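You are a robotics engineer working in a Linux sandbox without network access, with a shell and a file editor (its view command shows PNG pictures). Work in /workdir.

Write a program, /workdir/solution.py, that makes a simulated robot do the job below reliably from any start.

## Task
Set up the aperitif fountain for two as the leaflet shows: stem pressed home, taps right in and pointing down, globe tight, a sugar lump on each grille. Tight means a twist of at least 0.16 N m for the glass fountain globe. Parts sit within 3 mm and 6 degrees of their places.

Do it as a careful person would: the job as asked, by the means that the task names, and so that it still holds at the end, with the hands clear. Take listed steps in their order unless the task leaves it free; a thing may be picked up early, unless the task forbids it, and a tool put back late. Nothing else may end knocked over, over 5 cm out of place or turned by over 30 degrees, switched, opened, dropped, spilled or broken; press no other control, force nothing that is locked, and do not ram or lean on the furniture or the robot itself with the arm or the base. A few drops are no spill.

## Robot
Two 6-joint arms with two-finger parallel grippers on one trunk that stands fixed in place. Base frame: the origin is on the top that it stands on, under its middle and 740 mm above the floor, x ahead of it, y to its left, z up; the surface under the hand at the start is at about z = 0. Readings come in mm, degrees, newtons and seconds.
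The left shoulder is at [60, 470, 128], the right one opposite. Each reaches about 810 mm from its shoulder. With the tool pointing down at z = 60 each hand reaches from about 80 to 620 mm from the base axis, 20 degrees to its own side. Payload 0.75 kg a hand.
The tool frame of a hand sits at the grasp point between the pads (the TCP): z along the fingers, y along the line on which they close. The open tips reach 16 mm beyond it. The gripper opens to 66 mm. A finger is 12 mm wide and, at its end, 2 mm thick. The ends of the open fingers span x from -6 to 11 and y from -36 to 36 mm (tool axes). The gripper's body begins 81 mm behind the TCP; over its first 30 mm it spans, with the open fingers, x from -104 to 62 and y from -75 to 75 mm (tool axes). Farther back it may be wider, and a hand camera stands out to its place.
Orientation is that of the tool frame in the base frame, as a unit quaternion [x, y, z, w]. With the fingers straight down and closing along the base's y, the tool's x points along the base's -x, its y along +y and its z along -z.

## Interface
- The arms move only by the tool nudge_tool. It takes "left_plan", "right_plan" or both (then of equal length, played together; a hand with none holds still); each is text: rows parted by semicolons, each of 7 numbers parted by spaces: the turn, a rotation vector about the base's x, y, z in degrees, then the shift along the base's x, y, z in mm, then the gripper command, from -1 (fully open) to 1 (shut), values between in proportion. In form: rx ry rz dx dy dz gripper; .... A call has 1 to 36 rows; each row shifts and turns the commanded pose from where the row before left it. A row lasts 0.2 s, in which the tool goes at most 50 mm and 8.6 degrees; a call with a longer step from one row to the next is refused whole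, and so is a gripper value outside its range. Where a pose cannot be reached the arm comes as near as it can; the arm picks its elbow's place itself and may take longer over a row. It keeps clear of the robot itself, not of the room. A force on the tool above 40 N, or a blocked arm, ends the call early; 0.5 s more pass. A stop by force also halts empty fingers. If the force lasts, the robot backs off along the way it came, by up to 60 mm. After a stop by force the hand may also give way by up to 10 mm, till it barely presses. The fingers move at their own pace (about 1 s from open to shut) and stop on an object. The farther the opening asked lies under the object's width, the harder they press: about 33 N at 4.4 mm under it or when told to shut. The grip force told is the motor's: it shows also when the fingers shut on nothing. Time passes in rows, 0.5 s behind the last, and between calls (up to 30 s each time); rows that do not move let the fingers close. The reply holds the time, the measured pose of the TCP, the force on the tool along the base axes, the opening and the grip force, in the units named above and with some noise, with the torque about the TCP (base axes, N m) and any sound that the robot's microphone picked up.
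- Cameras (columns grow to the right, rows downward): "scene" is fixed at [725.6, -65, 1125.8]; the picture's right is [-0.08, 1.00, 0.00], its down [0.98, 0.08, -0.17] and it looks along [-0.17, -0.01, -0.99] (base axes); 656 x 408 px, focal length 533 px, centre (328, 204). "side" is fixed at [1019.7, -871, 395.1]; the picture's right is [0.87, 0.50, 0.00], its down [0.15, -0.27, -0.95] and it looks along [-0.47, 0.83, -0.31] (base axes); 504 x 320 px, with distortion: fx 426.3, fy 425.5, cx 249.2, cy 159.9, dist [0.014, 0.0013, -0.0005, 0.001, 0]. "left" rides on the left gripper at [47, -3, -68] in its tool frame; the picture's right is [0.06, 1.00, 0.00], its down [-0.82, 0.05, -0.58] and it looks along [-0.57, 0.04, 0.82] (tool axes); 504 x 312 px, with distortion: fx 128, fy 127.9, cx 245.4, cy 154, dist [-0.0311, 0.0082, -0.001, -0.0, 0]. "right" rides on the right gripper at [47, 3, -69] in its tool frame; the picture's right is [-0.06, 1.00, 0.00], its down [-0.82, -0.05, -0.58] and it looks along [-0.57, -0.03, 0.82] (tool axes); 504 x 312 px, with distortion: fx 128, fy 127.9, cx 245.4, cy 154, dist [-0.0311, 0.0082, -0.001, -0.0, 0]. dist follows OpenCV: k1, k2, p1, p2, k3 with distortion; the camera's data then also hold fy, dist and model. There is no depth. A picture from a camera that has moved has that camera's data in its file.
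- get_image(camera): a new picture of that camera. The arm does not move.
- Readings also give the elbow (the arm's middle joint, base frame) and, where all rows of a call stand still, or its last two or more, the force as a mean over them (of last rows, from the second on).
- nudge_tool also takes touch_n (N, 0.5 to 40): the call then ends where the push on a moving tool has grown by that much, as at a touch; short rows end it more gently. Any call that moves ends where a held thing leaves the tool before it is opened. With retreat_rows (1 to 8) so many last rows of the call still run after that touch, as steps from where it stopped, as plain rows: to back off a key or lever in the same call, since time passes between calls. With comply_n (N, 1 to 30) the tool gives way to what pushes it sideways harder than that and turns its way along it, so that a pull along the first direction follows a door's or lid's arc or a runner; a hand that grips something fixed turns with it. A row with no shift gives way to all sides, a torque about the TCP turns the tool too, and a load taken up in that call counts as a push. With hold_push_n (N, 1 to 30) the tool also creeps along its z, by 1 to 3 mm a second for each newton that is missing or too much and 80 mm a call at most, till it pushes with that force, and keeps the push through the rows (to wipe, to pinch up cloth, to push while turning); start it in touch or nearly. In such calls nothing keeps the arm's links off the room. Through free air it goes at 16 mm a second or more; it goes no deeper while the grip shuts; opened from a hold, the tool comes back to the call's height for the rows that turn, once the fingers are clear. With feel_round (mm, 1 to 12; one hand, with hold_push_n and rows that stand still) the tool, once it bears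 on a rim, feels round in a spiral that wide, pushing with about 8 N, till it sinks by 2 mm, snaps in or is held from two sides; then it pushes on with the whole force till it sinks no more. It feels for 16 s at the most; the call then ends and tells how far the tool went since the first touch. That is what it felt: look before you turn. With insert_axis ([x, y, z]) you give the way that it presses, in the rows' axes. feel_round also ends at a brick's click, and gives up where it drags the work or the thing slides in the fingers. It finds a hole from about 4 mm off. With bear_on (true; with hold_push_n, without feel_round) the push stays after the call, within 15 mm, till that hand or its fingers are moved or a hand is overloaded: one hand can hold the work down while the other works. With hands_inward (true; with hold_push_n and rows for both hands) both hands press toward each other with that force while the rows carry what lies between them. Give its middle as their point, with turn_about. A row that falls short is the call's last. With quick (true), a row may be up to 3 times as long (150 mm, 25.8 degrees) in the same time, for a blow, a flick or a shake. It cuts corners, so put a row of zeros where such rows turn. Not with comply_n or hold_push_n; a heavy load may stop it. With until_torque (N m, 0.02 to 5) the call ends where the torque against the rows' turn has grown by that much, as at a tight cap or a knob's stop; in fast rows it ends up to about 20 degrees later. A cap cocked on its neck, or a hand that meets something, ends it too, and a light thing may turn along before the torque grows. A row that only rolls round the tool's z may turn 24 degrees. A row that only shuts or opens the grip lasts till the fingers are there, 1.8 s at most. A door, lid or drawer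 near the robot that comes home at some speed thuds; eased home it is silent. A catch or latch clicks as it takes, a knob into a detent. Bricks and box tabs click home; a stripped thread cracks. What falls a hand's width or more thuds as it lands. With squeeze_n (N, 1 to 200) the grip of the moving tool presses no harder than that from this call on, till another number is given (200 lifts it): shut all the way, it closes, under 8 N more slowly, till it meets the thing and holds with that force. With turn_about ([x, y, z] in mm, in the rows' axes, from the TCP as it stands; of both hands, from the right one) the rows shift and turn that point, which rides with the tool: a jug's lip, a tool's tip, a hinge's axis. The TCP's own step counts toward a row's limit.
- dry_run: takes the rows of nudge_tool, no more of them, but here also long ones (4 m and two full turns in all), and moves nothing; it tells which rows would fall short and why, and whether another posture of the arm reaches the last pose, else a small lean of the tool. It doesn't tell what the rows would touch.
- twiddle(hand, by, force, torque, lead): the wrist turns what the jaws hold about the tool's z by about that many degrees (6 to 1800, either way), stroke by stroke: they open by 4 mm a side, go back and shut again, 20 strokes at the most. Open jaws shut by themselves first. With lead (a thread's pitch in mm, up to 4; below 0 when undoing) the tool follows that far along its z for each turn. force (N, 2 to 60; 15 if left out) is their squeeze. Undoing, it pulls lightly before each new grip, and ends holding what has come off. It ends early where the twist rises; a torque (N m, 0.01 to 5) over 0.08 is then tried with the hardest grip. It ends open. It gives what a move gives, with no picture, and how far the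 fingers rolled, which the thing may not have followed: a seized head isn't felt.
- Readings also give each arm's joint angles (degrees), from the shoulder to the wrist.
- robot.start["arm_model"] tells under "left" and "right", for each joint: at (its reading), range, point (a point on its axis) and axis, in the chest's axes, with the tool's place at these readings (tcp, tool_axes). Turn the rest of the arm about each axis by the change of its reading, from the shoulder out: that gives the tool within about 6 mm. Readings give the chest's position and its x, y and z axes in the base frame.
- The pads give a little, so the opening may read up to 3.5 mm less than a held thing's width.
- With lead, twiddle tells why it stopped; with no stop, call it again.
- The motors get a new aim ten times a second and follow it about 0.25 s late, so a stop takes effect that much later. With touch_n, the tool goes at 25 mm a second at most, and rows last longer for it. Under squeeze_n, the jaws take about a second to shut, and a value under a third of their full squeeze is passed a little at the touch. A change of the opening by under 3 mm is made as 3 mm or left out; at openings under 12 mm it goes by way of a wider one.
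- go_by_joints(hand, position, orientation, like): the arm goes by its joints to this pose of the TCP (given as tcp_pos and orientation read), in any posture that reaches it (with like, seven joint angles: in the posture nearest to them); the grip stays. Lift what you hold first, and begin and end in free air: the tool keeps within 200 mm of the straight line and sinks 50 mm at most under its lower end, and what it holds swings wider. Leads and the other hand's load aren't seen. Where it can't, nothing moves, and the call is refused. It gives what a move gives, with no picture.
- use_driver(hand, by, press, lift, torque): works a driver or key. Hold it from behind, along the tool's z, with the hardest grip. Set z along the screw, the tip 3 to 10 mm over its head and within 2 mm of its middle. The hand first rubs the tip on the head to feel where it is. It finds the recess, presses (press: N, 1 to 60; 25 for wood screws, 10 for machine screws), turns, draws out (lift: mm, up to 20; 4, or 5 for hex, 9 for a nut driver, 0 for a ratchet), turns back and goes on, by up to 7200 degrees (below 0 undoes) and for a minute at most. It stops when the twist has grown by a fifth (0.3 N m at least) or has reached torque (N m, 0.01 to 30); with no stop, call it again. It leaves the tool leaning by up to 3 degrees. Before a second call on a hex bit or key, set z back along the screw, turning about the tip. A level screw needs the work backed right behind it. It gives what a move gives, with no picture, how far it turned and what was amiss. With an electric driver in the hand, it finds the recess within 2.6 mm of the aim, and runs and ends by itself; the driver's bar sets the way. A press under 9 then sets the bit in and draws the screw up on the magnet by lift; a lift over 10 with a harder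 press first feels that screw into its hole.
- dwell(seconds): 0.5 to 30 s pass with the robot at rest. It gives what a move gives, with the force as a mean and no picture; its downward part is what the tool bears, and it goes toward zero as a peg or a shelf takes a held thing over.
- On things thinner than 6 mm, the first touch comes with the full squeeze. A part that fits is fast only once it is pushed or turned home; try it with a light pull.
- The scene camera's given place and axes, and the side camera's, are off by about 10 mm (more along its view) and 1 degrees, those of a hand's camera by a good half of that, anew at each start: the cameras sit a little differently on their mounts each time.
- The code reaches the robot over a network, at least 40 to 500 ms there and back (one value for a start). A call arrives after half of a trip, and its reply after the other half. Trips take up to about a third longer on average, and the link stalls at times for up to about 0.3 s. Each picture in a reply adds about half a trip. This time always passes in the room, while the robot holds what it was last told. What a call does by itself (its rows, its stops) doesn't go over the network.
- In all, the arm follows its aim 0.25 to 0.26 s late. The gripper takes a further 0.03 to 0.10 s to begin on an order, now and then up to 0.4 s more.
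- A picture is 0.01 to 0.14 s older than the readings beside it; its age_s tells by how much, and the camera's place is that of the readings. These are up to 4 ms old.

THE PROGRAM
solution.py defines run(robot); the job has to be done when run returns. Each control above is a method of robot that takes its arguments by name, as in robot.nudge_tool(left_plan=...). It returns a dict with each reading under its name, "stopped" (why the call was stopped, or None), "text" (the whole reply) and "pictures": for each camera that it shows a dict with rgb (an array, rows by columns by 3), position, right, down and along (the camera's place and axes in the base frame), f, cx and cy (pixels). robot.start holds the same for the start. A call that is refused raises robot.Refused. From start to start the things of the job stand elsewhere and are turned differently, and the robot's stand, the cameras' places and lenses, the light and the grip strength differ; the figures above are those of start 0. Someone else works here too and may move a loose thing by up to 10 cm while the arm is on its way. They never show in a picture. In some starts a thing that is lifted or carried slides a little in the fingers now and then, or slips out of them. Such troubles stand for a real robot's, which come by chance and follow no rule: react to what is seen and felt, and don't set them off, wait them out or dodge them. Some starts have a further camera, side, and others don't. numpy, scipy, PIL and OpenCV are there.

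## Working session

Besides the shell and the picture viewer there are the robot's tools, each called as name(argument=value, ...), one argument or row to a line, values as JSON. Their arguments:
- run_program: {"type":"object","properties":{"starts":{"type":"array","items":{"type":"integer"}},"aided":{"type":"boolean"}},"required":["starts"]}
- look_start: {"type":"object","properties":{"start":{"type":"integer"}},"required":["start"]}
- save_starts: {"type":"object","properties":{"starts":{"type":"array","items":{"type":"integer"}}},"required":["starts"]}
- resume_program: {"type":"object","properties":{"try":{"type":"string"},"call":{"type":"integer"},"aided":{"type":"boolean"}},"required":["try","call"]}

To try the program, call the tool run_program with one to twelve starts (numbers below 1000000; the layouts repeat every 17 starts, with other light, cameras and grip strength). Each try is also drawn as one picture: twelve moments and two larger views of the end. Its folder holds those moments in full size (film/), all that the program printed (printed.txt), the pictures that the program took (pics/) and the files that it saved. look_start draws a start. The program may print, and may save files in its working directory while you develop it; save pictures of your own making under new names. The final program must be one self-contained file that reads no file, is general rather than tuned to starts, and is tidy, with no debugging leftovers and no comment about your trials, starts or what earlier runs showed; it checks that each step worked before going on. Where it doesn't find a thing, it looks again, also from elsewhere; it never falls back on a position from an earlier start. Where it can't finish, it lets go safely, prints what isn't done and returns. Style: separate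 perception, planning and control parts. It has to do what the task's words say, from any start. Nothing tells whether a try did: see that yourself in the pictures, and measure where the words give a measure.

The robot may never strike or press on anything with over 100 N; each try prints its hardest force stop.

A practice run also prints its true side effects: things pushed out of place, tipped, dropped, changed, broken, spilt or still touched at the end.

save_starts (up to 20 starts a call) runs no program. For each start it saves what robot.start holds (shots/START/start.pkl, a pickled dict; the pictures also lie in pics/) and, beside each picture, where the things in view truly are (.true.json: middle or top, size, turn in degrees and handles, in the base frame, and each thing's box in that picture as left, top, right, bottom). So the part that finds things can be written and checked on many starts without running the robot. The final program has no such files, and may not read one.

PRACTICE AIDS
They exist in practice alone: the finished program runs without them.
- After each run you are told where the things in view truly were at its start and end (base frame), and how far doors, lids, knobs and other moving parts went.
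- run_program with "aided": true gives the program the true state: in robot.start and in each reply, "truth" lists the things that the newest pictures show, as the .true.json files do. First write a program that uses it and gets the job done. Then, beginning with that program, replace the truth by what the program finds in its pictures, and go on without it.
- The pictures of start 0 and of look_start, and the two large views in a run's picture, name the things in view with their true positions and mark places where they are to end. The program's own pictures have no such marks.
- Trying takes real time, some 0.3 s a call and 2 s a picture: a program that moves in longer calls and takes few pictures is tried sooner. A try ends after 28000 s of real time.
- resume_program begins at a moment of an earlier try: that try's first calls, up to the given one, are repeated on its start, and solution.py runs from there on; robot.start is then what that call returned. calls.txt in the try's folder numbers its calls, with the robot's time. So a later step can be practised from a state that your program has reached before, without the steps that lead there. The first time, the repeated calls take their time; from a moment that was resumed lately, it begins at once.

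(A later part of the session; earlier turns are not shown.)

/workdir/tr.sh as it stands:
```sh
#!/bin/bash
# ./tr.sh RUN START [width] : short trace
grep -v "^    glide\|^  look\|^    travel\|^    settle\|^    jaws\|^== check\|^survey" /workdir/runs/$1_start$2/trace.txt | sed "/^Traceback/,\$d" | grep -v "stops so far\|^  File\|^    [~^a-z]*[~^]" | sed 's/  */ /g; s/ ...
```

View /workdir/v/a.jpg

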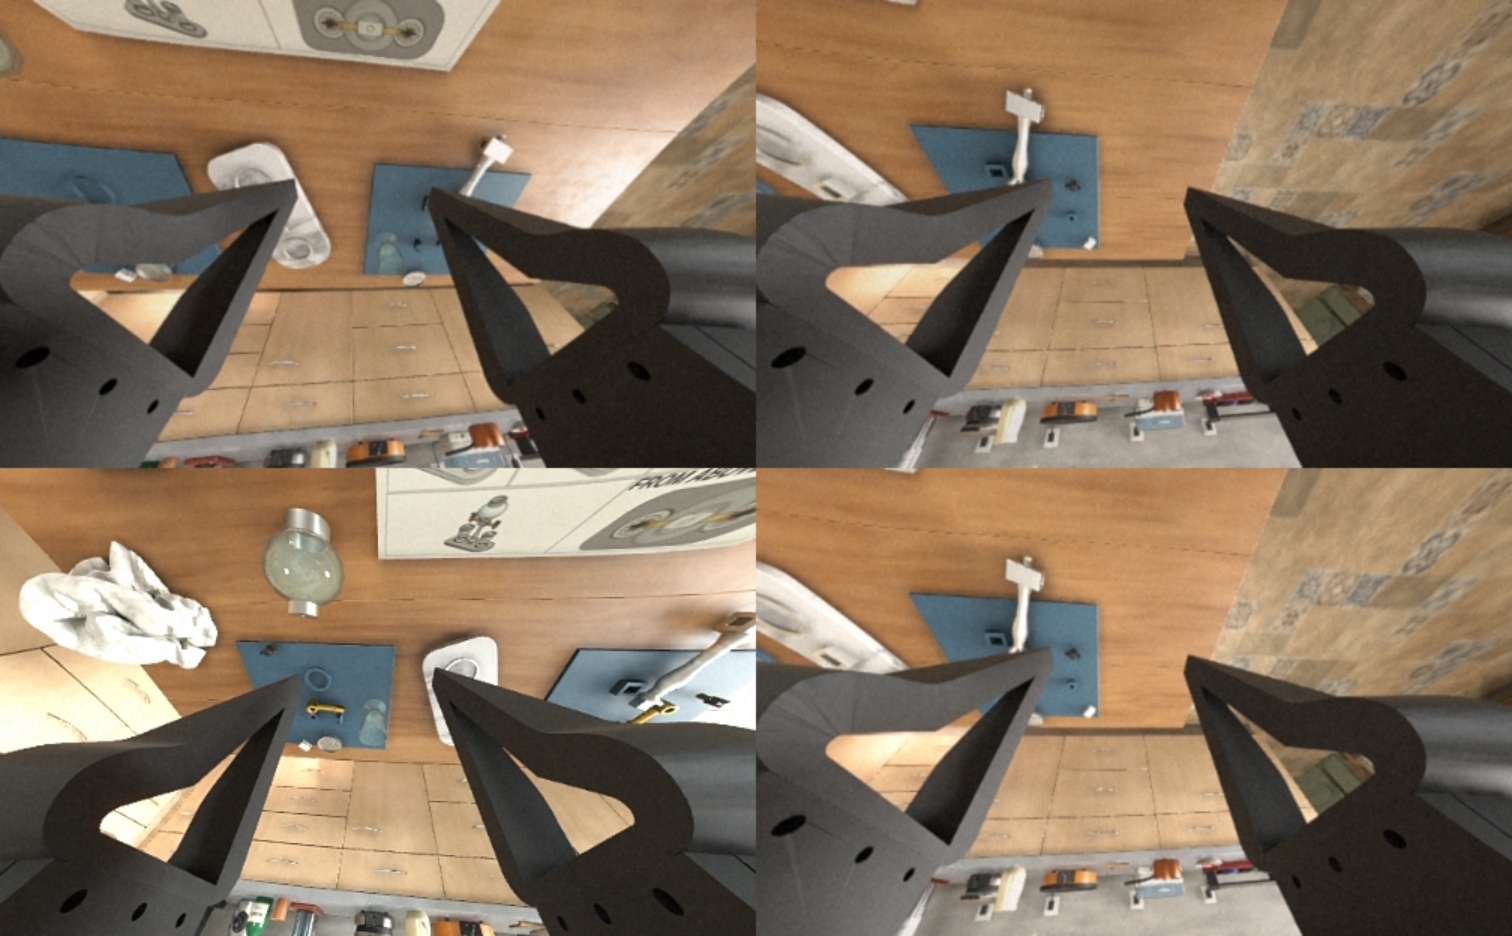

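```bash
cd /workdir && cat lf.py | head -40; cat src/05_picture.py | head -120; cat runs/047_start157/calls.txt | head
```

```text
# leaflet fit over recorded starts: caches (room, scene picture) after the survey's board fits
exec(open('/workdir/dev.py').read()); load_common()
from PIL import Image
LT={}
for f in glob.glob('/workdir/shots/*/pics/000_*.true.json'):
    s=int(f.split('/')[3])
    for t in json.load(open(f))['things']:
        if 'leaflet' in t['name'] and 'size' in t: LT[s%17]=t
def cases():
    for d in sorted(glob.glob('/workdir/runs/03[678]_start*')+glob.glob('/workdir/runs/044_start*')):
        s=int(d.split('start')[1])
        try: n,w=unpk(sorted(glob.glob(d+'/ck/*'))[0],None)
        except Exception as e: print(d,e); continue
        f=sorted(f for f in glob.glob(d+'/pics/0[01]*scene.png') if '/000_' not in f)[0]
        p=json.load(open(f[:-3]+'json')); p['rgb']=np.array(Image.open(f).convert('RGB'))
        yield s,w.room,Picture('scene',p)
def err(pose,s):
    t=LT[s%17]; T=shift(np.array(t['centre'])*[1,1,0])@turn(Z,t['yaw']-90)@shift(96*X)
    return (inverse(T)@pose)[:2,3].round(), round(heading((inverse(T)@pose)[:2,0]),1), round(norm(apply(pose,[[-135,210,0],[-135,-210,0]])-apply(T,[[-135,210,0],[-135,-210,0]])).max())
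if __name__=='__main__':
    print(sorted(LT))
    for s,room,P in cases():
        lf=room.of_kind(LEAFLET)
        print(s,s%17,err(lf[0].pose(),s) if lf else None, 'tilt %.0f'%angle_between(P.pose[:3,2],-Z))
# ======================================================================================
# Perception
# ======================================================================================

SIDES = ("left", "right")
OTHER = dict(zip(SIDES, SIDES[::-1]))


def read_tcp(reply, side):
    pose = shift(reply[side + "_tcp_pos"])
    pose[:3, :3] = Rotation.from_quat(reply[side + "_orientation"]).as_matrix()
    return pose


def camera_pose(data):
    return frame(data["position"], data["along"], data["right"])


def sample(image, pixels):
    """An image's values at pixels of any shape."""
    flat = pixels.reshape(-1, 2).astype(np.float32)
    grid = np.resize(flat, (len(flat) // 512 + 1, 512, 2))
    values = cv2.remap(image, grid, None, cv2.INTER_LINEAR, borderMode=cv2.BORDER_REPLICATE)
    return values.reshape(-1, *image.shape[2:])[:len(flat)].reshape(pixels.shape[:-1] + image.shape[2:])


def blurred(image, size):
    return cv2.GaussianBlur(image.astype(np.float32), (0, 0), size)


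def ramp(values, zero, one):
    return np.clip((values - zero) / (one - zero), 0, 1)


def disc(radius):
    return cv2.getStructuringElement(cv2.MORPH_ELLIPSE, (2 * int(radius) + 1,) * 2)


class Layer:
    """An image of three channels in which edges are sought."""

    ORIENTATIONS = 8

    def __init__(self, image):
        self.image, self._responses = image, {}

    def edges_across(self, pixels, normals, shades, reach, count=4):
        """The strongest edges across each pixel: their offsets along its normal, and their strengths.

        Where shade is 1 only edges count that get darker along the normal, where -1 brighter.
        """
        steps = np.arange(-reach - 1, reach + 1.01, 0.5)
        sideways = np.stack([-normals[:, 1], normals[:, 0]], 1)
        line = pixels[:, None] + steps[:, None] * normals[:, None]
        before, middle, after = (sample(self.image, line + s * sideways[:, None]) for s in (-1, 0, 1))
        profile = (before + middle + after) / 3
        change = profile[:, 2:] - profile[:, :-2]
        slope = np.where(change.sum(2) * shades[:, None] > 0, 0, norm(change))
        askew = norm(after - before)[:, 1:-1] / 2
        left, peak, right = slope[:, :-2], slope[:, 1:-1], slope[:, 2:]
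        strength = np.where((peak >= left) & (peak > right), peak - 1.2 * askew[:, 1:-1], 0)
        offsets = steps[2:-2] + 0.25 * (right - left) / np.maximum(2 * peak - left - right, 1e-3)
        best = np.argsort(-strength, 1)[:, :count]
        return np.take_along_axis(offsets, best, 1), np.maximum(np.take_along_axis(strength, best, 1), 0)

    def response(self, spread):
        """For each orientation and pixel, how sure it is that such an edge lies within spread of it."""
        if spread not in self._responses:
            if spread == 0:
                dx, dy = (cv2.Sobel(self.image, cv2.CV_32F, *order, scale=0.125) for order in ((1, 0), (0, 1)))
                xx, xy, yy = (cv2.transform(product, np.ones((1, 3))) for product in (dx * dx, 2 * dx * dy, dy * dy))
                spokes = turn(Z, np.arange(self.ORIENTATIONS) * 180 / self.ORIENTATIONS)[:, :2, 0].astype(np.float32)
                slopes = np.sqrt(np.abs([xx * c * c + xy * c * s + yy * s * s for c, s in spokes]))
                clear = np.maximum(slopes - 1.5 * np.roll(slopes, self.ORIENTATIONS // 2, 0) - 1.5, 0)
                maps = clear / (clear + 6)
            else:
                maps = np.stack([blurred(cv2.dilate(m, disc(spread)), 0.6 * spread) for m in self.response(0)])
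            maps[:, [0, -1]] = maps[:, :, [0, -1]] = maps.mean()
            self._responses[spread] = maps
        return self._responses[spread]

    def respond(self, pixels, normals, spread):
        """The response at pixels to edges with those normals."""
        bins = np.round(heading(normals) / 180 * self.ORIENTATIONS).astype(int) % self.ORIENTATIONS
        u, v = (np.clip(pixels[..., i] + 0.5, 0, self.image.shape[1 - i] - 1).astype(int) for i in (0, 1))
        return self.response(spread)[bins, v, u]


class Picture:
    """One picture with its lens and its colours."""

    def __init__(self, camera, data):
        self.camera = camera
        self.rgb = np.asarray(data["rgb"], np.float32)
        self.size = np.array(self.rgb.shape[1::-1])
        self.focal = np.array([data["f"], data.get("fy", data["f"])])
        self.centre = np.array([data["cx"], data["cy"]]) - 0.5
        self.lens = np.asarray(data.get("dist", np.zeros(5)), float)
        self.pose = camera_pose(data)
        self.matches = {}   # for each thing that was sought in it, the share of its edges that were found

    def shows(self, body):
        return self.matches.get(body, 0) > body.kind.least_match

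    def frames(self, body):
        """The share of a body that lies within its borders."""
        return self.inside(self.project(apply(body.pose(), body.shape.hull))).mean()

    def pixels(self, points):
        """Where points given in the camera's axes appear; far outside for those behind it."""
        depth = np.maximum(points[..., 2], 1e-3)
        x, y = np.clip(points[..., 0] / depth, -4, 4), np.clip(points[..., 1] / depth, -4, 4)
        k1, k2, p1, p2, _ = self.lens
        r2 = x * x + y * y
        bent = 1 + r2 * (k1 + k2 * r2)
        u = x * bent + 2 * p1 * x * y + p2 * (r2 + 2 * x * x)
        v = y * bent + 2 * p2 * x * y + p1 * (r2 + 2 * y * y)
        return np.stack([u, v], -1) * self.focal + self.centre

    def project(self, points):
1 2.0 s go_by_joints
2 3.9 s go_by_joints
3 4.2 s get_image
4 4.8 s get_image
5 5.6 s get_image
6 6.9 s go_by_joints
7 7.9 s go_by_joints
8 8.2 s get_image
9 8.8 s get_image
10 9.4 s get_image
```

```bash
cd /workdir && ./tr.sh 047 152 170 | head -230
```

```text
 slow plan_plinth 6s
drag right 0.25 [-40. 0. -90.]
!!!! Trouble: the fingers did not get hold of the plinth as planned.
 slow plan_plinth 5s
drag right 0.13 [-120. -20. -30.]
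dragged [-3.75 -3.89 -3.06] [408, -26, 19] 163 0 est [426.27 -35.5 18.66] 164.49 0.20
 slow fit_lying 15s
 fit 49 stem True 0.46 [469, 161, 19] -117 88 est [474.19 155.49 19.98] -117.39 87.71
choose stem left cost 0.51 width 14.40 tilt 79.80 xup 0.98
lifted 58 stem [-0.2 0. 0.3 0.2 -0.6 -0.8] 0.47 [469, 161, 58] -118 88 est [474.26 155.45 57.75] 62.34 87.93
 slow fit_held 4s
 measured 64 [406, -29, 126] -16 1 est [414.47 -34.66 129.29] 162.24 0.56
 slow fit_held 4s
 measured 68 [407, -28, 122] -16 0 est [415.55 -33.97 125.32] 161.74 0.37
 pressed 76 left 7.13 push 4.50 
 slow fit_held 4s
 measured 80 [408, -29, 120] -14 2 est [415.68 -34.64 123.36] 163.96 2.17
 pressed 88 left 7.05 push 4.50 
 slow fit_held 5s
 measured 92 [408, -29, 122] -15 2 est [415.78 -34.28 125.44] 163.61 1.82
 pressed 98 left 7.49 push 4.50 
 slow fit_held 4s
 measured 102 [409, -28, 124] -15 2 est [416.22 -33.05 126.96] 163.60 1.81
 pressed 109 left 6.75 push 4.50 
 measured 114 [406, -29, 127] -15 1 est [414.25 -35.56 129.48] 164.07 0.96
 pressed 124 left -0.99 push 4.50 
 # 132 ['heard: snap']
 pressed 132 left 13.70 push 20 snap
home 132 [-1.32 -1.01 -0.3 -0.14 0.27 0.33] True
inside 132 [-1.32 -1.01 -0.3 -0.14 0.27 0.33]
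CONFIRM 137 stem True [ 0.1 -0.1 0.3 0.2 0. -0.5] [408, -26, 104] -15 0 plinth [408, -26, 19] 163.00
 fit 142 glass True 0.28 [607, 469, 45] -115 13 est [613.06 462.24 48.15] -95.33 12.99
 fit 142 lump True None [657, 377, 14] -64 0 est [663.12 372.72 14.45] 117.09 0.28
 fit 147 glass False None [640, -202, 49] -115 0 est [ 642.97 -201.3 52.62] -2.67 1.64
 fit 151 glass True 0.49 [640, -202, 49] -115 0 est [ 652.11 -231.65 47.73] -129.70 20.66
 fit 151 tap False 0.18 [548, -245, 18] -21 15 est [ 556.1 -254.71 17.17] -1.76 15.53
choose glass left cost 0 width 51.70 tilt 29.68 xup -0.50
lifted 161 glass [-0.1 -1.9 1.4 0.3 -0. 0.4] 0.23 [605, 469, 90] -115 13 est [611.32 461.24 93.61] 174.65 12.82
 measured 167 [343, -5, 76] -125 1 est [350.05 -12.11 78.01] 163.29 0.79
 measured 170 [342, -6, 70] -125 2 est [349.03 -12.96 71.38] 163.70 0.84
 pressed 178 left 1.24 push 3 
 pressed 180 left 7.22 push 1.50 
home 180 [-2.02 2.46 2.22 0.38 0.28 -0.13] False
inside 180 [-2.02 2.46 2.22 0.38 0.28 -0.13]
CONFIRM 187 glass True [-1.4 1.3 0.5 0. 0.1 -1.5] [341, -7, 61] -124 0 plinth [408, -26, 19] 163.00
choose glass right cost 0.31 width 51.70 tilt 60.26 xup 0.87
lifted 199 glass [ 1.3 -1.2 0.8 5.9 6.3 -0.1] 0.45 [639, -204, 88] -115 1 est [ 649.77 -226.36 87.59] 93.70 5.57
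 measured 205 [466, -42, 76] -61 1 est [482.22 -53.25 75.94] 163.45 0.59
 measured 208 [466, -42, 71] -61 1 est [481.43 -53.15 71.02] 163.08 0.60
 pressed 214 left 5.37 push 3 
 measured 218 [467, -42, 71] -61 1 est [482.37 -53.28 71.64] 162.73 0.43
 pressed 226 left 5.63 push 3 
 measured 230 [467, -43, 71] -62 1 est [482.45 -53.76 71.37] 162.45 0.53
 pressed 239 left 5.44 push 3 
 measured 243 [467, -43, 71] -62 2 est [482.04 -54.33 70.97] 162.48 0.36
 pressed 251 left 5.88 push 3 
 measured 256 [465, -43, 74] -62 2 est [480.14 -53.87 74.49] 162.50 0.43
 pressed 263 left 5.50 push 3 
 measured 267 [465, -43, 69] -61 1 est [480. -53.68 69.9 ] 162.56 1.05
 pressed 276 left 5.78 push 3 
 measured 280 [465, -44, 69] -61 2 est [479.65 -54.33 69.53] 162.62 0.39
 pressed 287 left 6.05 push 3 
 measured 291 [466, -43, 73] -61 1 est [480.02 -53.59 74.13] 162.80 0.60
 pressed 298 left 5.87 push 3 
 measured 304 [468, -43, 71] -61 2 est [480.41 -53.77 70.18] 162.53 0.25
 pressed 309 left 4.17 push 3 
 measured 313 [468, -43, 74] -61 2 est [480.97 -53.74 72.6 ] 162.46 0.68
 pressed 320 left 3.90 push 3 
 measured 324 [467, -44, 75] -62 2 est [481.07 -54.55 74.01] 162.41 0.43
 pressed 333 left 3.59 push 3 
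 measured 337 [467, -44, 73] -61 2 est [481.18 -54.4 72.21] 162.62 0.68
 pressed 343 left 4.18 push 3 
 measured 349 [469, -43, 79] -61 1 est [483.51 -53.75 78.59] 162.77 0.65
 pressed 354 left 5.36 push 3 
 measured 358 [467, -43, 73] -61 2 est [481.08 -53.88 73.65] 162.82 0.24
 pressed 366 left 5.53 push 3 
 measured 370 [465, -43, 70] -61 1 est [479.98 -53.25 70.98] 162.92 0.70
 pressed 376 left 6.70 push 3 
!!!! Trouble: the glass does not go in.
 pressed 390 left 5.12 push 1.50 
put down 393 [279, -243, 68] -74 1 est [ 288.89 -250.48 40.29] 0.16 0.38
 fit 399 glass True 0.27 [278, -240, 41] -74 0 est [ 287.04 -244.81 40.75] -3.82 1.98
choose glass right cost 0 width 51.70 tilt 40.46 xup -0.65
lifted 408 glass [ 1. -1. -0.2 -1.3 -1. -0.1] 0.51 [276, -241, 85] -74 0 est [ 282.88 -246.18 84.75] 54.75 2.36
 measured 415 [466, -42, 77] 36 2 est [480.88 -51.89 76.96] 163.43 0.93
 measured 418 [466, -43, 72] 36 1 est [481.23 -53.57 72.87] 163.01 0.55
 pressed 423 left 5.50 push 3 
 measured 427 [464, -43, 71] 36 2 est [474.94 -54.02 72.43] 163.42 1.65
 pressed 433 left 6.75 push 3 
 measured 437 [468, -43, 69] 36 1 est [478.71 -53.25 70.75] 162.98 0.80
 pressed 443 left 6.56 push 3 
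 measured 447 [468, -43, 70] 35 1 est [479.34 -53.29 71.59] 162.80 0.29
 pressed 452 left 6.48 push 3 
 measured 458 [468, -44, 73] 35 0 est [478.22 -52.69 72.72] 162.97 0.22
 pressed 464 left 5.18 push 3 
 measured 468 [470, -46, 75] 35 1 est [480.77 -55.93 74.71] 162.59 1.15
 pressed 474 left 5.04 push 3 
 measured 478 [469, -46, 71] 35 1 est [479.66 -54.75 70.79] 162.81 0.79
 pressed 487 left 5.15 push 3 
 measured 491 [470, -46, 74] 35 0 est [481.11 -54.95 73.86] 162.53 0.43
 pressed 499 left 4.91 push 3 
 measured 505 [470, -44, 76] 34 0 est [481.02 -53.49 76.45] 162.47 0.32
 pressed 510 left 4.98 push 3 
 measured 514 [467, -45, 71] 35 0 est [478.92 -54.99 71.48] 162.61 0.24
 pressed 521 left 5.85 push 3 
 measured 525 [469, -46, 72] 35 1 est [480.27 -55.76 73.09] 162.56 0.77
 pressed 534 left 4.69 push 3 
 measured 538 [468, -45, 70] 35 0 est [480.18 -55.65 70.91] 162.85 0.44
 pressed 546 left 5.89 push 3 
 measured 551 [469, -46, 70] 34 0 est [480.05 -53.92 69.56] 162.71 0.61
 pressed 559 left 4.70 push 3 
 measured 563 [468, -46, 75] 34 0 est [479.38 -54.55 74.15] 162.71 0.37
 pressed 571 left -0.34 push 3 
 pressed 574 left 4.54 push 1.50 
home 574 [-5.85 -1.25 -0.46 -0.32 0.23 -0.18] False
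 measured 578 [468, -44, 74] 34 0 est [479.3 -52.91 73.79] 162.50 0.38
 pressed 585 left 4.52 push 3 
!!!! Trouble: the glass does not go in.
 pressed 600 left 5.89 push 1.50 
put down 603 [283, -236, 69] -69 2 est [ 291.63 -239.73 41.28] 1.23 0.77
 fit 609 glass True 0.42 [287, -233, 41] -69 0 est [ 293.22 -237.23 41.35] 3.51 1.47
choose glass right cost 0 width 51.70 tilt 40.42 xup -0.65
lifted 617 glass [-0.3 0.7 0.3 0.1 -0.8 0. ] 0.50 [286, -232, 85] -69 0 est [ 292.57 -236.75 85.04] 64.04 1.30
 measured 624 [466, -43, 76] 32 1 est [479.65 -53.23 75.77] 163.19 0.49
 measured 630 [466, -43, 72] 32 1 est [479.46 -53.2 72.03] 163.19 0.58
 pressed 637 left 4.61 push 3 
 measured 641 [465, -43, 73] 32 1 est [479.09 -52.93 72.15] 163.29 0.23
 pressed 650 left 4.57 push 3 
 measured 654 [467, -43, 71] 32 1 est [480.27 -52.23 70.43] 163.15 0.65
 pressed 661 left 4.74 push 3 
 measured 665 [467, -43, 74] 31 0 est [480.53 -52.88 73.48] 163 0.67
 pressed 672 left 4.97 push 3 
 measured 678 [467, -44, 76] 31 0 est [480.43 -54.19 75.62] 162.98 0.31
 pressed 686 left 4.85 push 3 
 measured 690 [466, -43, 73] 31 1 est [478.81 -52.57 71.71] 162.84 0.26
 pressed 697 left 4.06 push 3 
 measured 701 [466, -44, 76] 31 1 est [477.37 -54.97 75. ] 163.20 0.49
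 pressed 707 left 4.27 push 3 
 measured 711 [468, -41, 73] 31 1 est [480.44 -51.63 72.19] 162.84 0.68
 pressed 721 left 4.21 push 3 
 measured 727 [468, -42, 77] 31 0 est [479.56 -52.31 76.73] 162.76 0.58
 pressed 732 left 4.54 push 3 
 measured 736 [469, -44, 72] 31 1 est [480.53 -54.19 72.76] 162.58 0.19
 pressed 742 left 5.80 push 3 
 measured 746 [469, -46, 72] 31 1 est [480.4 -55.7 72.79] 162.57 0.06
 pressed 757 left -0.12 push 3 
 pressed 759 left 5.77 push 1.50 
home 759 [-5.34 -0.43 0.77 -0.37 0.05 -0.06] False
inside 759 [-5.34 -0.43 0.77 -0.37 0.05 -0.06]
CONFIRM 766 glass True [-1. 0.9 0.7 0.9 0.1 -0.3] [475, -46, 61] 30 0 plinth [408, -26, 19] 163.00
 fit 771 grille True 0.70 [655, 271, 16] 4 0 est [659.17 265.58 17.72] 2.13 2.44
 fit 777 grille True 0.74 [606, -333, 16] 98 0 est [ 611.76 -346.58 10.18] -0.25 1.44
 fit 777 tap True 0.71 [548, -245, 18] -21 15 est [ 552.62 -257.4 14.93] -22.24 13.20
choose grille left cost 0.38 width 58.40 tilt 40.06 xup -0.64
lifted 789 grille [0.1 0.2 0.3 0.1 0.3 0. ] 0.75 [655, 274, 60] 4 0 est [661.39 267.81 59.13] -148.89 0.35
 measured 796 [338, -6, 119] -44 1 est [348.66 -13.54 117.21] 162.40 0.59
 measured 800 [337, -5, 115] -44 1 est [345.63 -12.25 113.58] 162.55 0.48
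 pressed 806 left 1.13 push 1.50 
 measured 809 [339, -6, 108] -44 7 est [349.03 -13.24 106.57] 162.92 7.48
 measured 816 [339, -6, 105] -45 3 est [347.73 -12.92 103.94] 162.31 3.83
centred 816 [ 0.03 0.09 1.36 0.93 -3.89 -0.32]
inside 816 [ 0.03 0.09 1.36 0.93 -3.89 -0.32]
CONFIRM 821 grille True [-0.1 0.6 -0.6 1.2 -0.6 0. ] [340, -6, 103] -45 0 plinth [408, -26, 19] 163.00
choose grille right cost 2.15 width 58.40 tilt 40.40 xup 0.65
lifted 833 grille [ 0.8 -1.7 -0.3 0.2 0.8 0.1] 0.76 [606, -333, 61] 98 0 est [ 610.72 -347.52 55.1 ] 149.49 1.25
 measured 839 [469, -44, 125] 111 1 est [479.87 -55.58 122.43] 162.48 1.68
 measured 844 [469, -43, 120] 110 2 est [479.51 -54.51 117.52] 161.72 1.95
 pressed 851 left 2.25 push 1.50 
 measured 855 [470, -44, 115] 111 3 est [477.48 -54.65 115.56] 162.28 2.39
 pressed 861 left 4.78 push 1.50 
 measured 865 [472, -44, 118] 111 1 est [478.77 -54.75 118.4 ] 162.12 0.27
 pressed 874 left -0.40 push 0 
 measured 877 [474, -45, 103] 111 0 est [480.43 -52.68 104.51] 161.23 0.57
 measured 882 [474, -46, 104] 111 0 est [480.32 -53.57 105.01] 161.83 0.16
centred 882 [ 0.48 -0.47 2.23 0.43 -0.19 -0.54]
inside 882 [ 0.48 -0.47 2.23 0.43 -0.19 -0.54]
CONFIRM 887 grille True [-0.9 0.4 0.8 1. 0.4 -0.9] [475, -46, 103] 111 0 plinth [408, -26, 19] 163.00
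 fit 892 lump True 0.60 [658, 377, 14] -64 0 est [664.13 370.77 14.29] 115.52 0.99
 fit 897 lump True 0.73 [640, -447, 12] -10 25 est [ 645.19 -459.35 3.64] 167.77 24.63
choose lump left cost 1.65 width 18 tilt 20.07 xup 0.34
lifted 912 lump [ 1.2 0.1 -2.6 -0. 1.7 0.5] 0.76 [658, 377, 60] -64 0 est [664.15 369.65 60. ] 115.55 2.01
 measured 921 [340, -6, 124] -17 1 est [346.59 -11.16 122.73] 162.52 1.34
 REFIT 925 lump [ 4.3 0.1 4.2 -0.8 0.1 0.4]
 measured 925 [341, -5, 119] -17 1 est [352.16 -12.69 116.99] 161.81 0.35
 pressed 931 left -0.94 push 1.50 
 measured 934 [334, -2, 115] -16 1 est [345.08 -9.01 112.23] 162.33 1.13
 measured 941 [337, -6, 115] -16 0 est [347.87 -12.54 112.6 ] 162.12 0.76
 measured 948 [336, -5, 115] -16 1 est [347.28 -11.46 112.6 ] 161.95 0.95
 measured 955 [336, -5, 114] -16 0 est [347.14 -11.54 111.22] 162.07 0.87
centred 955 [-0.01 -0.46 1.16 0.08 -0.83 -0.59]
inside 955 [-0.01 -0.46 1.16 0.08 -0.83 -0.59]
CONFIRM 964 lump False [ 5.2 -0.7 0.1 -0.8 0. 0.3] [336, -5, 110] -16 0 plinth [408, -26, 19] 163.00
lifted 973 lump [-0.5 0.2 -1.1 0. 1.9 0.7] 0.64 [337, -6, 122] -17 1 est [343.12 -10.68 120.58] 162.83 2.19
 measured 980 [341, -7, 126] -17 1 est [346.91 -12.42 123.68] 162.61 0.60
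 measured 983 [340, -6, 119] -17 1 est [346.32 -11.23 118.84] 162.74 1.00
 pressed 991 left 0 push 1.50 
 measured 994 [341, -8, 111] -17 1 est [347.45 -13.01 111.03] 162.93 0.95
 measured 997 [340, -7, 111] -16 1 est [346.43 -11.98 110.98] 163.07 1.00
centred 997 [ 0.3 0.14 0.99 -0.31 0.44 0.29]
inside 997 [ 0.3 0.14 0.99 -0.31 0.44 0.29]
CONFIRM 1002 lump True [ 0. 0.1 -0.1 -0.4 0.1 1. ] [340, -7, 110] -16 0 plinth [408, -26, 19] 163.00
choose lump right cost 4.79 width 18 tilt 40 xup -0.64
lifted 1013 lump [-0.5 0.3 -0.2 -1.4 -1.2 1.1] 0.87 [638, -446, 51] -11 26 est [ 645.52 -459.13 45.84] -11.78 25.73
 pressed 1023 left 5.51 push 1.50 
put down 1026 [309, -239, 27] 0 1 est [ 316.38 -240.91 5.7 ] 0.50 0.93
 fit 1030 lump True 0.69 [311, -236, 6] 1 0 est [ 316.52 -241.05 6.92] 1.16 2.58
choose lump right cost 2.20 width 27 tilt 30.55 xup 0.51
lifted 1041 lump [-0.4 -1.2 1.4 -1.5 -0.1 0.4] 0.89 [309, -236, 50] 1 0 est [ 313.53 -242.03 48.44] -179.38 3.79
 measured 1047 [469, -45, 123] -16 5 est [478.87 -53.34 122.47] 163.22 0.38
 measured 1050 [470, -45, 119] -17 6 est [479.47 -53.21 117.82] 162.58 2.22
 pressed 1055 left 2.98 push 1.50 
 measured 1059 [469, -47, 118] -16 4 est [476.62 -55.38 116.87] 162.58 1.53
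 pressed 1064 left -0.59 push 0 
 measured 1067 [471, -46, 112] -17 3 est [478.95 -53.95 111.04] 162.12 0.14
 measured 1071 [472, -45, 114] -16 3 est [479.55 -53.37 112.59] 162.01 0.65
centred 1071 [ 0.56 -0.07 2.32 0.71 0.57 -0.59]
inside 1071 [ 0.56 -0.07 2.32 0.71 0.57 -0.59]
CONFIRM 1076 lump True [ 1.6 -0.7 -1.3 1.3 0.4 1.1] [473, -46, 110] -16 0 plinth [408, -26, 19] 163.00
 slow fit_lying 13s
 fit 1081 tap True 0.40 [523, 307, 18] 146 15 est [528.62 300.92 18.36] 144.59 15.47
 fit 1086 tap True 0.54 [548, -245, 18] -21 15 est [ 552.6 -252.87 16.28] -22.05 13.27
 fit 1086 globe True 0.64 [437, -238, 60] 102 0 est [ 441.63 -245.71 59.42] 2.52 0.34
choose tap right cost 1.19 width 20 tilt 10.14 xup -0.18
lifted 1101 tap [-0.2 -0.5 0.2 1.2 -0.2 -0. ] 0.56 [545, -245, 61] -20 14 est [ 549.61 -250.37 60.45] -21.36 14.51
 measured 1108 [332, -6, 157] 164 0 est [343.57 -13.02 157.38] 163.88 0.14
 measured 1115 [340, -7, 159] 164 1 est [351.44 -14.19 159.23] 163.94 1.12
 pressed 1123 left 0.06 push 0 
 pressed 1130 left -1.66 push 1.50 
home 1130 [-3.26 -1.64 0.58 -0.09 0.19 0.39] False
 measured 1133 [365, -13, 158] 162 3 est [375.78 -21.08 159.03] 160.99 2.39
```

```bash
cd /workdir && ./tr.sh 047 152 170 | sed -n '231,400p'; ls runs/047_start152/ov | sed -n 30,60p | tr '\n' ' '; cat ov.py
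```

```text
inside 1133 [-2.72 2.02 0.57 -0.47 2.21 -2.98]
CONFIRM 1142 tap True [ 0.2 0.4 -0.4 -1.9 0.2 -3.5] [365, -13, 159] 163 2 plinth [408, -26, 19] 163.00
choose tap left cost 2.58 width 11.30 tilt 45.83 xup 0.12
lifted 1154 tap [-0.4 0.8 -0.1 -2.9 0.3 -0.4] 0.65 [524, 306, 61] 146 15 est [530.34 299.9 61.33] 145.50 14.66
 measured 1161 [474, -46, 155] -16 0 est [480.03 -52.23 155.96] -16.07 0.45
 measured 1165 [470, -43, 160] -17 2 est [476.49 -49.1 160.89] -16.91 0.47
 pressed 1175 left -2.26 push 1.50 
 pressed 1183 left -1.89 push 4.50 
home 1183 [-3.49 4.03 2.05 0.14 -0.25 0.62] False
 measured 1186 [451, -29, 161] -12 2 est [457.36 -36.06 161.71] -12.34 1.90
inside 1186 [ 0.98 4.14 0.41 -0.04 -1.79 3.68]
CONFIRM 1193 tap True [ 0.4 -1.1 0.7 -0.9 1.8 3.6] [451, -30, 159] -13 2 plinth [410, -21, 19] 166.00
 slow fit_lying 6s
 fit 1198 key True 0.37 [568, -484, 8] -158 96 est [ 567.33 -492.42 6.78] 21.38 102.11
 slow fit_lying 7s
 fit 1203 key True 0.46 [470, 429, 23] -130 0 est [477.39 423.39 23.12] 46.89 0.65
choose key left cost 0.33 width 27 tilt 49.07 xup 0.76
lifted 1211 key [-0.4 0.8 -1.7 3.1 2.1 0.4] 0.43 [471, 429, 70] -130 1 est [475.73 422.48 70.14] -131.37 3.43
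 measured 1217 [340, -5, 202] 162 4 est [344.1 -10.74 199.29] 161.25 0.87
 measured 1220 [341, -4, 195] 162 5 est [344.87 -10.35 190.49] 161.33 1.77
 pressed 1230 left 0.30 push 1.50 
 pressed 1240 left 11.15 push 8 
home 1240 [-0.45 3.25 8.66 0.35 0.08 0.38] False
 measured 1243 [340, -7, 188] 163 5 est [345.7 -12.23 187.22] 161.98 1.46
 measured 1247 [338, -4, 199] 163 5 est [344.85 -7.28 197.02] 162.58 6.65
 pressed 1257 left 1.71 push 3 
 measured 1261 [337, -8, 199] 166 6 est [344.72 -10.82 197.98] 164.88 2.40
 pressed 1269 left 1.95 push 3 
 measured 1273 [338, -7, 198] 166 6 est [344.98 -11.7 197.09] 164.81 2.04
 pressed 1281 left 0.47 push 3 
 pressed 1294 left 0.37 push 8 
home 1294 [-0.03 -0.67 -2.11 0.37 0.14 -0.15] False
 measured 1297 [338, -8, 175] 168 2 est [344.62 -13.78 173.88] 166.29 1.89
inside 1297 [ 0.17 -0.3 0.22 -0.81 -0.92 -1.66]
CONFIRM 1317 key False [-0.1 -0.5 0.6 0. -0.9 -0.4] [338, -8, 175] 167 2 plinth [410, -21, 19] 166.00
 pressed 1335 left 1.05 push 8 
home 1335 [ 0.05 -2.34 -1.44 0.21 0.4 -0.06] False
CONFIRM 1358 key False [-0.2 -0.8 0.5 -0.9 0.3 4.1] [339, -5, 175] 168 2 plinth [410, -21, 19] 166.00
CONFIRM 1376 key True [-0.2 -0.7 0.5 -0. 0.3 3.9] [339, -5, 175] 168 2 plinth [410, -21, 19] 166.00
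choose key right cost 4.52 width 27 tilt 90.04 xup -1.00
!!!! Trouble: the key is not where it was.
 slow fit_lying 5s
 fit 1387 key True 0.30 [568, -484, 8] -158 96 est [ 570.1 -490.56 8.36] 23.92 82.95
choose key right cost 2.11 width 27 tilt 90.06 xup -1.00
!!!! Trouble: the fingers did not get hold of the key as planned.
 slow fit_lying 9s
 fit 1407 key True 0.53 [570, -483, 8] -154 96 est [ 571.96 -489.23 7.14] 24.86 99.24
choose key right cost 5.50 width 8 tilt 9.14 xup 0.01
lifted 1416 key [-1.1 1.2 -1.3 3.3 -0.3 3.9] 0.57 [572, -483, 50] -155 96 est [ 574.3 -489.44 48.64] 26.42 94.93
 pressed 1425 left 3.34 push 1.50 
put down 1428 [457, -382, 45] -145 100 est [ 459.2 -385.65 14.62] 36.20 99.66
 fit 1432 key True 0.48 [456, -381, 16] -146 96 est [ 457.92 -387.49 16.5 ] 33.19 97.30
choose key right cost 6.58 width 8 tilt 13.30 xup -0.00
!!!! Trouble: the key is not where it was.
 slow fit_lying 5s
 fit 1443 key True 0.48 [456, -381, 16] -146 96 est [ 457.87 -387.6 16.68] 33.92 98.31
choose key right cost 7.46 width 8 tilt 42.80 xup -0.62
lifted 1453 key [ 0.2 -0.1 0.4 -5.7 -0.1 0.6] 0.41 [459, -381, 64] -144 95 est [ 460.6 -384.15 62.62] 34.05 103.43
 REFIT 1456 key [-8.2 -0.1 13.5 -9.7 -6.9 9.3]
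!!!! Trouble: the key has turned in the fingers.
 pressed 1468 left 0.24 push 1.50 
put down 1471 [472, -390, 49] 42 89 est [ 468.43 -385.96 10.88] -140.15 89.78
 slow fit_lying 6s
 fit 1477 key True 0.46 [474, -386, 16] 41 96 est [ 477.72 -393.72 16. ] -141.59 99.38
choose key right cost 6.70 width 8 tilt 19.39 xup 0.17
lifted 1486 key [-0.5 2.1 0.9 5.8 0.6 1.2] 0.55 [475, -386, 62] 39 96 est [ 479.39 -393.24 61.04] -142.49 93.39
 pressed 1496 left 4.27 push 1.50 
put down 1499 [456, -381, 44] 145 93 est [ 458.79 -387.44 14.83] -35.86 90.18
 slow fit_lying 5s
 fit 1503 key True 0.54 [454, -383, 16] 146 96 est [ 458.26 -388.87 15.45] -33.35 93.98
choose key right cost 3.89 width 27 tilt 90.10 xup -1.00
lifted 1515 key [ 0.6 -2.9 -1.6 5.4 0.3 1.5] 0.56 [455, -382, 61] 147 96 est [ 458.51 -388.52 60.52] 147.04 101.67
 measured 1522 [476, -31, 204] -11 7 est [482.58 -38.21 204.05] -11.36 2.98
 measured 1528 [477, -36, 196] -12 6 est [482.77 -42.53 195.65] -12.04 3.20
 pressed 1535 left -2.39 push 1.50 
 pressed 1547 left 2.97 push 8 
home 1547 [ 2.69 -2.28 0.45 0.37 0.05 -0.38] False
 measured 1550 [478, -38, 176] -11 6 est [484.82 -46.76 174.41] -12.58 2.85
inside 1550 [ 3.44 -2.49 0.72 -0.58 0.72 1.2 ]
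CONFIRM 1562 key True [ 1. -0.3 0.6 -0.3 1.6 2.5] [478, -37, 176] -11 2 plinth [410, -21, 19] 166.00
CONFIRM 1581 key True [-1.3 -0.5 -0.3 1.1 -1.7 3.8] [339, -5, 175] 168 2 plinth [410, -21, 19] 166.00
CONFIRM 1592 key True [-0.1 0.2 0.3 0.6 -0.5 1.8] [478, -37, 176] -11 2 plinth [410, -21, 19] 166.00
CONFIRM 1598 tap True [ 1.3 0.2 0.7 2. 0.1 -3.4] [367, -11, 159] 168 2 plinth [410, -21, 19] 166.00
REVIEW 1598 stem[-1.3 -0.4 -0.3 0.5 -0.1 1.1] glass[-0.7 -1.3 1.4 -1.2 0.3 -2.8] glass[-1.7 0.3 0.5 0.3 0.5 -0.9] grille[ 1.3 -0.9 -0.9 -1.4 0.7 -2. ] grille[-1.6 -1.3 -0
 fit 1603 globe True 0.51 [437, -238, 60] 102 0 est [ 443.07 -245.67 60.04] -0.85 0.71
choose globe right cost 0 width 56 tilt 49.93 xup 0.77
lifted 1615 globe [ 0.1 0.2 -0.1 -0.2 0.2 -0. ] 0.78 [437, -238, 102] 102 0 est [ 442.53 -246.91 101.73] 74.17 0.17
 measured 1621 [408, -20, 247] -159 0 est [416.22 -26.12 248.31] 167.15 0.48
 measured 1624 [408, -21, 243] -159 0 est [416.05 -26.86 244.67] 167.17 0.14
 pressed 1631 left 0.33 push 1.50 
 pressed 1633 left 11.84 push 1.50 
home 1633 [-0.38 -0.77 6.84 -0.26 0.19 0.03] False
 measured 1636 [408, -21, 234] -159 0 est [415.85 -27.4 234.68] 167.37 0.44
inside 1636 [ 0.16 -0.28 6.3 -0.12 -0.17 0.25]
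stroke 1641 [0.08 0.12 0.12 0.12] gap 55.10 h 6.70 [408, -21, 234] -159 [410, -21, 19] 166.00
CONFIRM 1646 globe False [ 0.1 -0.2 6. 0.1 -0.2 0. ] [408, -20, 233] 166 0 plinth [410, -21, 19] 166.00
stroke 1667 [0.13 0.09 0.12 0.08 0.07 0.02 0.02 0.02 0.03 0.07 0.06 0.09 0. ] gap 64.40 h 6.61 [408, -20, 233] 166 [410, -21, 19] 166.00
stroke 1690 [0.13 0.14 0.16 0.11 0.1 0.04 0.07 0.08 0.12 0.09 0.09 0.12 0.12] gap 55.40 h 6.12 [408, -20, 233] 164 [410, -21, 19] 166.00
stroke 1712 [0.17 0.19 0.17 0.07 0.08 0.05 0.06 0.12 0.1 0.1 0.15 0.16 0.1 ] gap 55.80 h 5.62 [411, -20, 233] 45 [409, -21, 19] 166.00
stroke 1735 [0.13 0.13 0.11 0.1 0.07 0.11 0.05 0.08 0.06 0.08 0.12 0.12 0.13] gap 55.80 h 5.12 [410, -22, 232] -73 [409, -21, 19] 166.00
stroke 1758 [0.16 0.11 0.14 0.1 0.11 0.08 0.06 0.11 0.08 0.09 0.12 0.09 0.12] gap 55.80 h 4.53 [408, -21, 232] 169 [409, -21, 19] 166.00
stroke 1779 [0.14 0.11 0.13 0.13 0.1 0.06 0.06 0.06 0.1 0.11 0.13 0.07 0.15] gap 54.10 h 3.81 [410, -20, 231] 60 [409, -21, 19] 166.00
stroke 1800 [0.14 0.14 0.08 0.11 0.09 0.06 0.05 0.08 0.07 0.11 0.12 0.14 0.15] gap 54.10 h 3.02 [410, -22, 231] -54 [409, -21, 19] 166.00
stroke 1821 [0.11 0.08 0.11 0.09 0.08 0.04 0.06 0.07 0.09 0.1 0.09 0.07 0.12] gap 54.50 h 2.94 [408, -21, 230] -173 [409, -21, 19] 166.00
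stroke 1842 [0.13 0.12 0.11 0.14 0.1 0.08 0.03 0.11 0.08 0.1 0.12 0.13 0.08] gap 55.10 h 2.29 [409, -20, 229] 69 [409, -21, 19] 166.00
stroke 1863 [0.13 0.13 0.11 0.07 0.08 0.1 0.07 0.1 0.09 0.17 0.3 0.32 0.66] gap 55.40 h 1.79 [410, -23, 229] -48 [409, -21, 19] 166.00
CONFIRM 1879 key False
CONFIRM 1888 key True [-0.1 -0. 0.4 0.5 -0.1 2.5] [477, -43, 176] -13 2 plinth [409, -24, 19] 165.00
CONFIRM 1892 lump True [ 2. -1.1 -0.5 1.6 0.3 -0.1] [474, -41, 110] -14 0 plinth [409, -24, 19] 165.00
REVIEW 1892 stem[-0.8 -0.4 -0.3 0.5 0.2 1.1] glass[ 0. -1.4 1.8 -1.3 0.8 -3. ] glass[-1.2 0. 0.2 0. 0.9 -0.8] grille[ 2.7 -2.3 -1.3 1.4 0.4 -1.8] grille[ 0.1 -2.1 0.3 -0.
 slow fit_lying 7s
 fit 1899 key False None [477, -43, 176] -13 2 est [775.05 424.19 20.19] 157.26 172.81
 slow fit_lying 10s
 fit 1906 key False None [477, -43, 176] -13 2 est [438.04 -84.11 27.96] 0.03 89.99
 slow fit_lying 9s
 fit 1913 key False None [477, -43, 176] -13 2 est [503.95 121.48 16.87] 91.83 96.71
 slow fit_lying 6s
 fit 1917 key False None [477, -43, 176] -13 2 est [593.55 142.08 8.46] -146.12 90.09
 slow fit_lying 9s
 fit 1923 key False None [477, -43, 176] -13 2 est [743.5 190.74 8.71] -158.83 90.01
 slow fit_lying 5s
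 fit 1928 key False None [477, -43, 176] -13 2 est [769.53 134.98 8.96] -18.39 89.86
 slow fit_lying 8s
 fit 1935 key False None [477, -43, 176] -13 2 est [ 776.14 -196.83 16.37] -2.79 96.31
 slow fit_lying 8s
 fit 1942 key False None [477, -43, 176] -13 2 est [469.82 72.31 12.48] -100.02 99.41
 slow fit_lying 7s
 fit 1950 key False None [338, -7, 175] 166 2 est [ 271.41 -125.99 19.34] -85.07 40.84
!!!! Trouble: a key is nowhere to be seen.
 slow fit_lying 8s
 fit 1959 key False None [477, -43, 176] -13 2 est [767.58 428.86 8.67] -81.68 90.00
 slow fit_lying 9s
 fit 1966 key False None [477, -43, 176] -13 2 est [437.79 -81.7 27.98] 0.08 90.00
 slow fit_lying 9s
 fit 1973 key False None [477, -43, 176] -13 2 est [501.97 121.01 17.46] 106.58 102.83
 slow fit_lying 6s
 fit 1980 key False None [338, -7, 175] 166 2 est [264.93 55.35 13.76] 40.33 110.69
 slow fit_lying 8s
 fit 1988 key False None [477, -43, 176] -13 2 est [ 783.16 -164.01 10.4 ] -97.63 128.78
 slow fit_lying 8s
 fit 1995 key False None [477, -43, 176] -13 2 est [459.09 77.64 14.02] 67.34 11.65
 slow fit_lying 7s
 fit 2002 key False None [338, -7, 175] 166 2 est [ 271.1 -123.27 8.58] 103.64 90.05
 slow fit_lying 7s
 fit 2009 key False None [338, -7, 175] 166 2 est [311.26 395.22 13.17] 145.89 11.23
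!!!! Trouble: a key is nowhere to be seen.
 slow fit_lying 8s
 fit 2018 key False None [477, -43, 176] -13 2 est [775.04 420.08 20.53] -5.36 19.24
 slow fit_lying 10s
 fit 2025 key False None [477, -43, 176] -13 2 est [437.63 -84.81 27.99] 0.14 90.00
 slow fit_lying 9s
 fit 2032 key False None [477, -43, 176] -13 2 est [500.33 121.34 17.35] 97.74 102.23
 slow fit_lying 9s
 fit 2038 key False None [477, -43, 176] -13 2 est [764.38 628.3 18.94] 73.01 92.86
 slow fit_lying 8s
 fit 2045 key False None [477, -43, 176] -13 2 est [ 769.28 -160.07 16.35] -97.72 102.61
 slow fit_lying 8s
 fit 2049 key False None [477, -43, 176] -13 2 est [ 765.12 -150.75 24.24] 11.81 165.31
 slow fit_lying 8s
 fit 2056 key False None [338, -7, 175] 166 2 est [469.27 609.2 8.9 ] -91.34 108.47
 slow fit_lying 7s
 fit 2063 key False None [338, -7, 175] 166 2 est [290.91 -52.65 18.57] -119.62 91.62
!!!! Trouble: a key is nowhere to be seen.
0101_left.jpg 0102_right.jpg 0113_left.jpg 0114_right.jpg 0136_left.jpg 0137_right.jpg 0140_left.jpg 0142_left.jpg 0145_right.jpg 0147_right.jpg 0149_right.jpg 0151_right.jpg 0154_left.jpg 0156_left.jpg 0161_left.jpg 0163_left.jpg 0166_left.jpg 0167_right.jpg 0169_left.jpg 0170_right.jpg 0184_left.jpg 0185_right.jpg 0187_left.jpg 0190_right.jpg 0192_right.jpg 0199_right.jpg 0201_right.jpg 0204_right.jpg 0205_left.jpg 0207_right.jpg 0208_left.jpg # python3 ov.py RUN n n n ... : overlays
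import cv2,numpy as np,sys,glob
run=sys.argv[1].replace('.','_start'); a=[]
for n in sys.argv[2:]:
    f=max(f for f in glob.glob('/workdir/runs/%s/ov/*'%run) if int(f.split('/')[-1][:4])<=int(n)); im=cv2.resize(cv2.imread(f),(756,468),interpolation=cv2.INTER_AREA)
    cv2.putText(im,f.split('/')[-1],(4,16),0,0.6,(0,0,255),2); a.append(im)
if len(a)%2: a.append(a[0]*0)
cv2.imwrite('/workdir/v/a.jpg',np.vstack([np.hstack(a[i:i+2]) for i in range(0,len(a),2)]),[1,88])
```

```bash
cd /workdir && ls runs/047_start152/ov | awk '$0>"1860" && $0<"1893"' | tr '\n' ' '; sed -n '/stroke 1863/,/REVIEW 1892/p' runs/047_start152/trace.txt | cut -c1-260; python3 ov.py 047.152 1870 1872 1873 1874 1877 1879
```

```text
1865_left.jpg 1869_left.jpg 1873_right.jpg 1874_left.jpg 1875_right.jpg 1877_left.jpg 1879_right.jpg 1880_left.jpg 1881_right.jpg 1883_left.jpg 1886_right.jpg 1888_right.jpg 1889_left.jpg 1890_right.jpg 1892_left.jpg stroke 1863 [0.13 0.13 0.11 0.07 0.08 0.1  0.07 0.1  0.09 0.17 0.3  0.32 0.66] gap 55.40 h 1.79 [410.0, -23.0, 229.0] -48.00 [409.0, -21.0, 19.0] 166.00
    jaws 1864 (66.0,) gap 65.70 grip 0.10
  look 1865 left board:0.48 plinth:0.53 grille:0.34 stem:0.51 globe:0.60 tap:0.36 tap:0.42 glass:0.28 key:0.48 key:0.20 (1.0s)
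    glide 1866 r miss [ 0.4  0.8 -0.3  0.1  0.1 -0.2] push 0.00 F [-3.3 -8.1 -3.3] T [ 0.11 -0.01  0.08] gap 65.70 sur [ 0.12  1.08  0.01 -0.19  0.01 -0.23]
== checkpoint 1866 next
    travel 1867 r q [  0. -20.  99.  -0.  90.   0.] miss 
    travel 1868 l q [ 31.  24. 109. 102.  60.  79.] miss 
  look 1869 left board:0.50 plinth:0.53 grille:0.37 grille:0.51 stem:0.66 globe:0.54 tap:0.57 tap:0.42 glass:0.40 glass:0.42 lump:0.66 key:0.58 key:0.14 (0.9s)
    travel 1870 l q [ -1. -20.  99.   0.  90.  -1.] miss 
    travel 1872 r q [ 23.  14. 108.  89.  60. 125.] miss 
  look 1873 right board:0.76 board:0.82 plinth:0.56 grille:0.47 grille:0.85 stem:0.54 globe:0.53 tap:0.58 tap:0.22 glass:0.51 glass:0.26 lump:0.59 lump:0.79 key:0.52 key:0.15 (0.8s)
  look 1874 left board:0.66 board:0.20 plinth:0.51 stem:0.45 tap:0.54 glass:0.33 glass:0.58 (0.7s)
  look 1875 right board:0.74 board:0.66 plinth:0.57 grille:0.51 grille:0.88 stem:0.56 globe:0.55 tap:0.59 tap:0.20 glass:0.49 glass:0.23 lump:0.62 lump:0.79 key:0.57 key:0.28 (0.7s)
    travel 1876 l q [ 40.  12. 103.  78.  45. -39.] miss 
  look 1877 left board:0.26 plinth:0.49 grille:0.41 stem:0.43 globe:0.46 tap:0.34 tap:0.15 glass:0.15 glass:0.54 lump:0.60 key:0.45 key:0.18 (0.8s)
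    travel 1878 r q [ 37.   8. 112.  94.  48.  98.] miss 
  look 1879 right board:0.56 plinth:0.61 grille:0.41 grille:0.72 stem:0.57 globe:0.67 tap:0.58 tap:0.27 glass:0.09 glass:0.18 lump:0.65 lump:0.66 key:0.19 (0.8s)
CONFIRM 1879 key False
  look 1880 left board:0.26 plinth:0.49 grille:0.36 stem:0.42 globe:0.47 tap:0.30 tap:0.14 glass:0.15 glass:0.59 lump:0.58 key:0.47 (0.7s)
  look 1881 right board:0.56 plinth:0.63 grille:0.44 grille:0.76 stem:0.59 globe:0.69 tap:0.54 tap:0.27 glass:0.04 glass:0.19 lump:0.68 lump:0.70 (0.7s)
    travel 1882 l q [34. 38. 63. 66. 55.  6.] miss 
  look 1883 left board:0.47 plinth:0.57 grille:0.54 stem:0.49 globe:0.67 tap:0.46 glass:0.13 lump:0.67 key:0.43 (0.7s)
    travel 1884 l q [  0. -20. 100.  -0.  90.   0.] miss 
    travel 1885 r q [27. 30. 70. 58. 63. 69.] miss 
  look 1886 right board:0.75 board:0.53 plinth:0.69 grille:0.33 grille:0.58 stem:0.51 globe:0.61 tap:0.49 tap:0.33 glass:0.24 lump:0.56 lump:0.46 key:0.45 (0.8s)
    travel 1887 r q [26. 32. 65. 57. 65. 41.] miss 
  look 1888 right board:0.66 board:0.46 plinth:0.62 grille:0.38 grille:0.64 stem:0.53 globe:0.62 tap:0.60 glass:0.21 lump:0.43 key:0.48 (0.8s)
CONFIRM 1888 key True [-0.1 -0.   0.4  0.5 -0.1  2.5] [477.0, -43.0, 176.0] -13.00 2 plinth [409.0, -24.0, 19.0] 165.00
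  look 1889 left board:0.65 board:0.20 plinth:0.49 stem:0.44 tap:0.57 glass:0.31 glass:0.55 (0.7s)
  look 1890 right board:0.64 board:0.46 plinth:0.61 grille:0.28 grille:0.65 stem:0.47 globe:0.33 tap:0.62 glass:0.27 glass:0.00 lump:0.46 key:0.45 (0.7s)
    travel 1891 l q [32. 37. 76. 74. 53. -8.] miss 
  look 1892 left board:0.51 plinth:0.59 grille:0.48 stem:0.27 globe:0.45 tap:0.51 glass:0.47 lump:0.76 key:0.33 (0.6s)
CONFIRM 1892 lump True [ 2.  -1.1 -0.5  1.6  0.3 -0.1] [474.0, -41.0, 110.0] -14.00 0 plinth [409.0, -24.0, 19.0] 165.00
REVIEW 1892 stem[-0.8 -0.4 -0.3  0.5  0.2  1.1] glass[ 0.  -1.4  1.8 -1.3  0.8 -3. ] glass[-1.2  0.   0.2  0.   0.9 -0.8] grille[ 2.7 -2.3 -1.3  1.4  0.4 -1.8] grille[ 0.1 -2.1  0.3 -0.6 -0.4 -0.5] lump[-0.  -0.1  0.3 -1.3  0.2  0.3] lump[ 2.  -1.1 -0.5  1.6  
```

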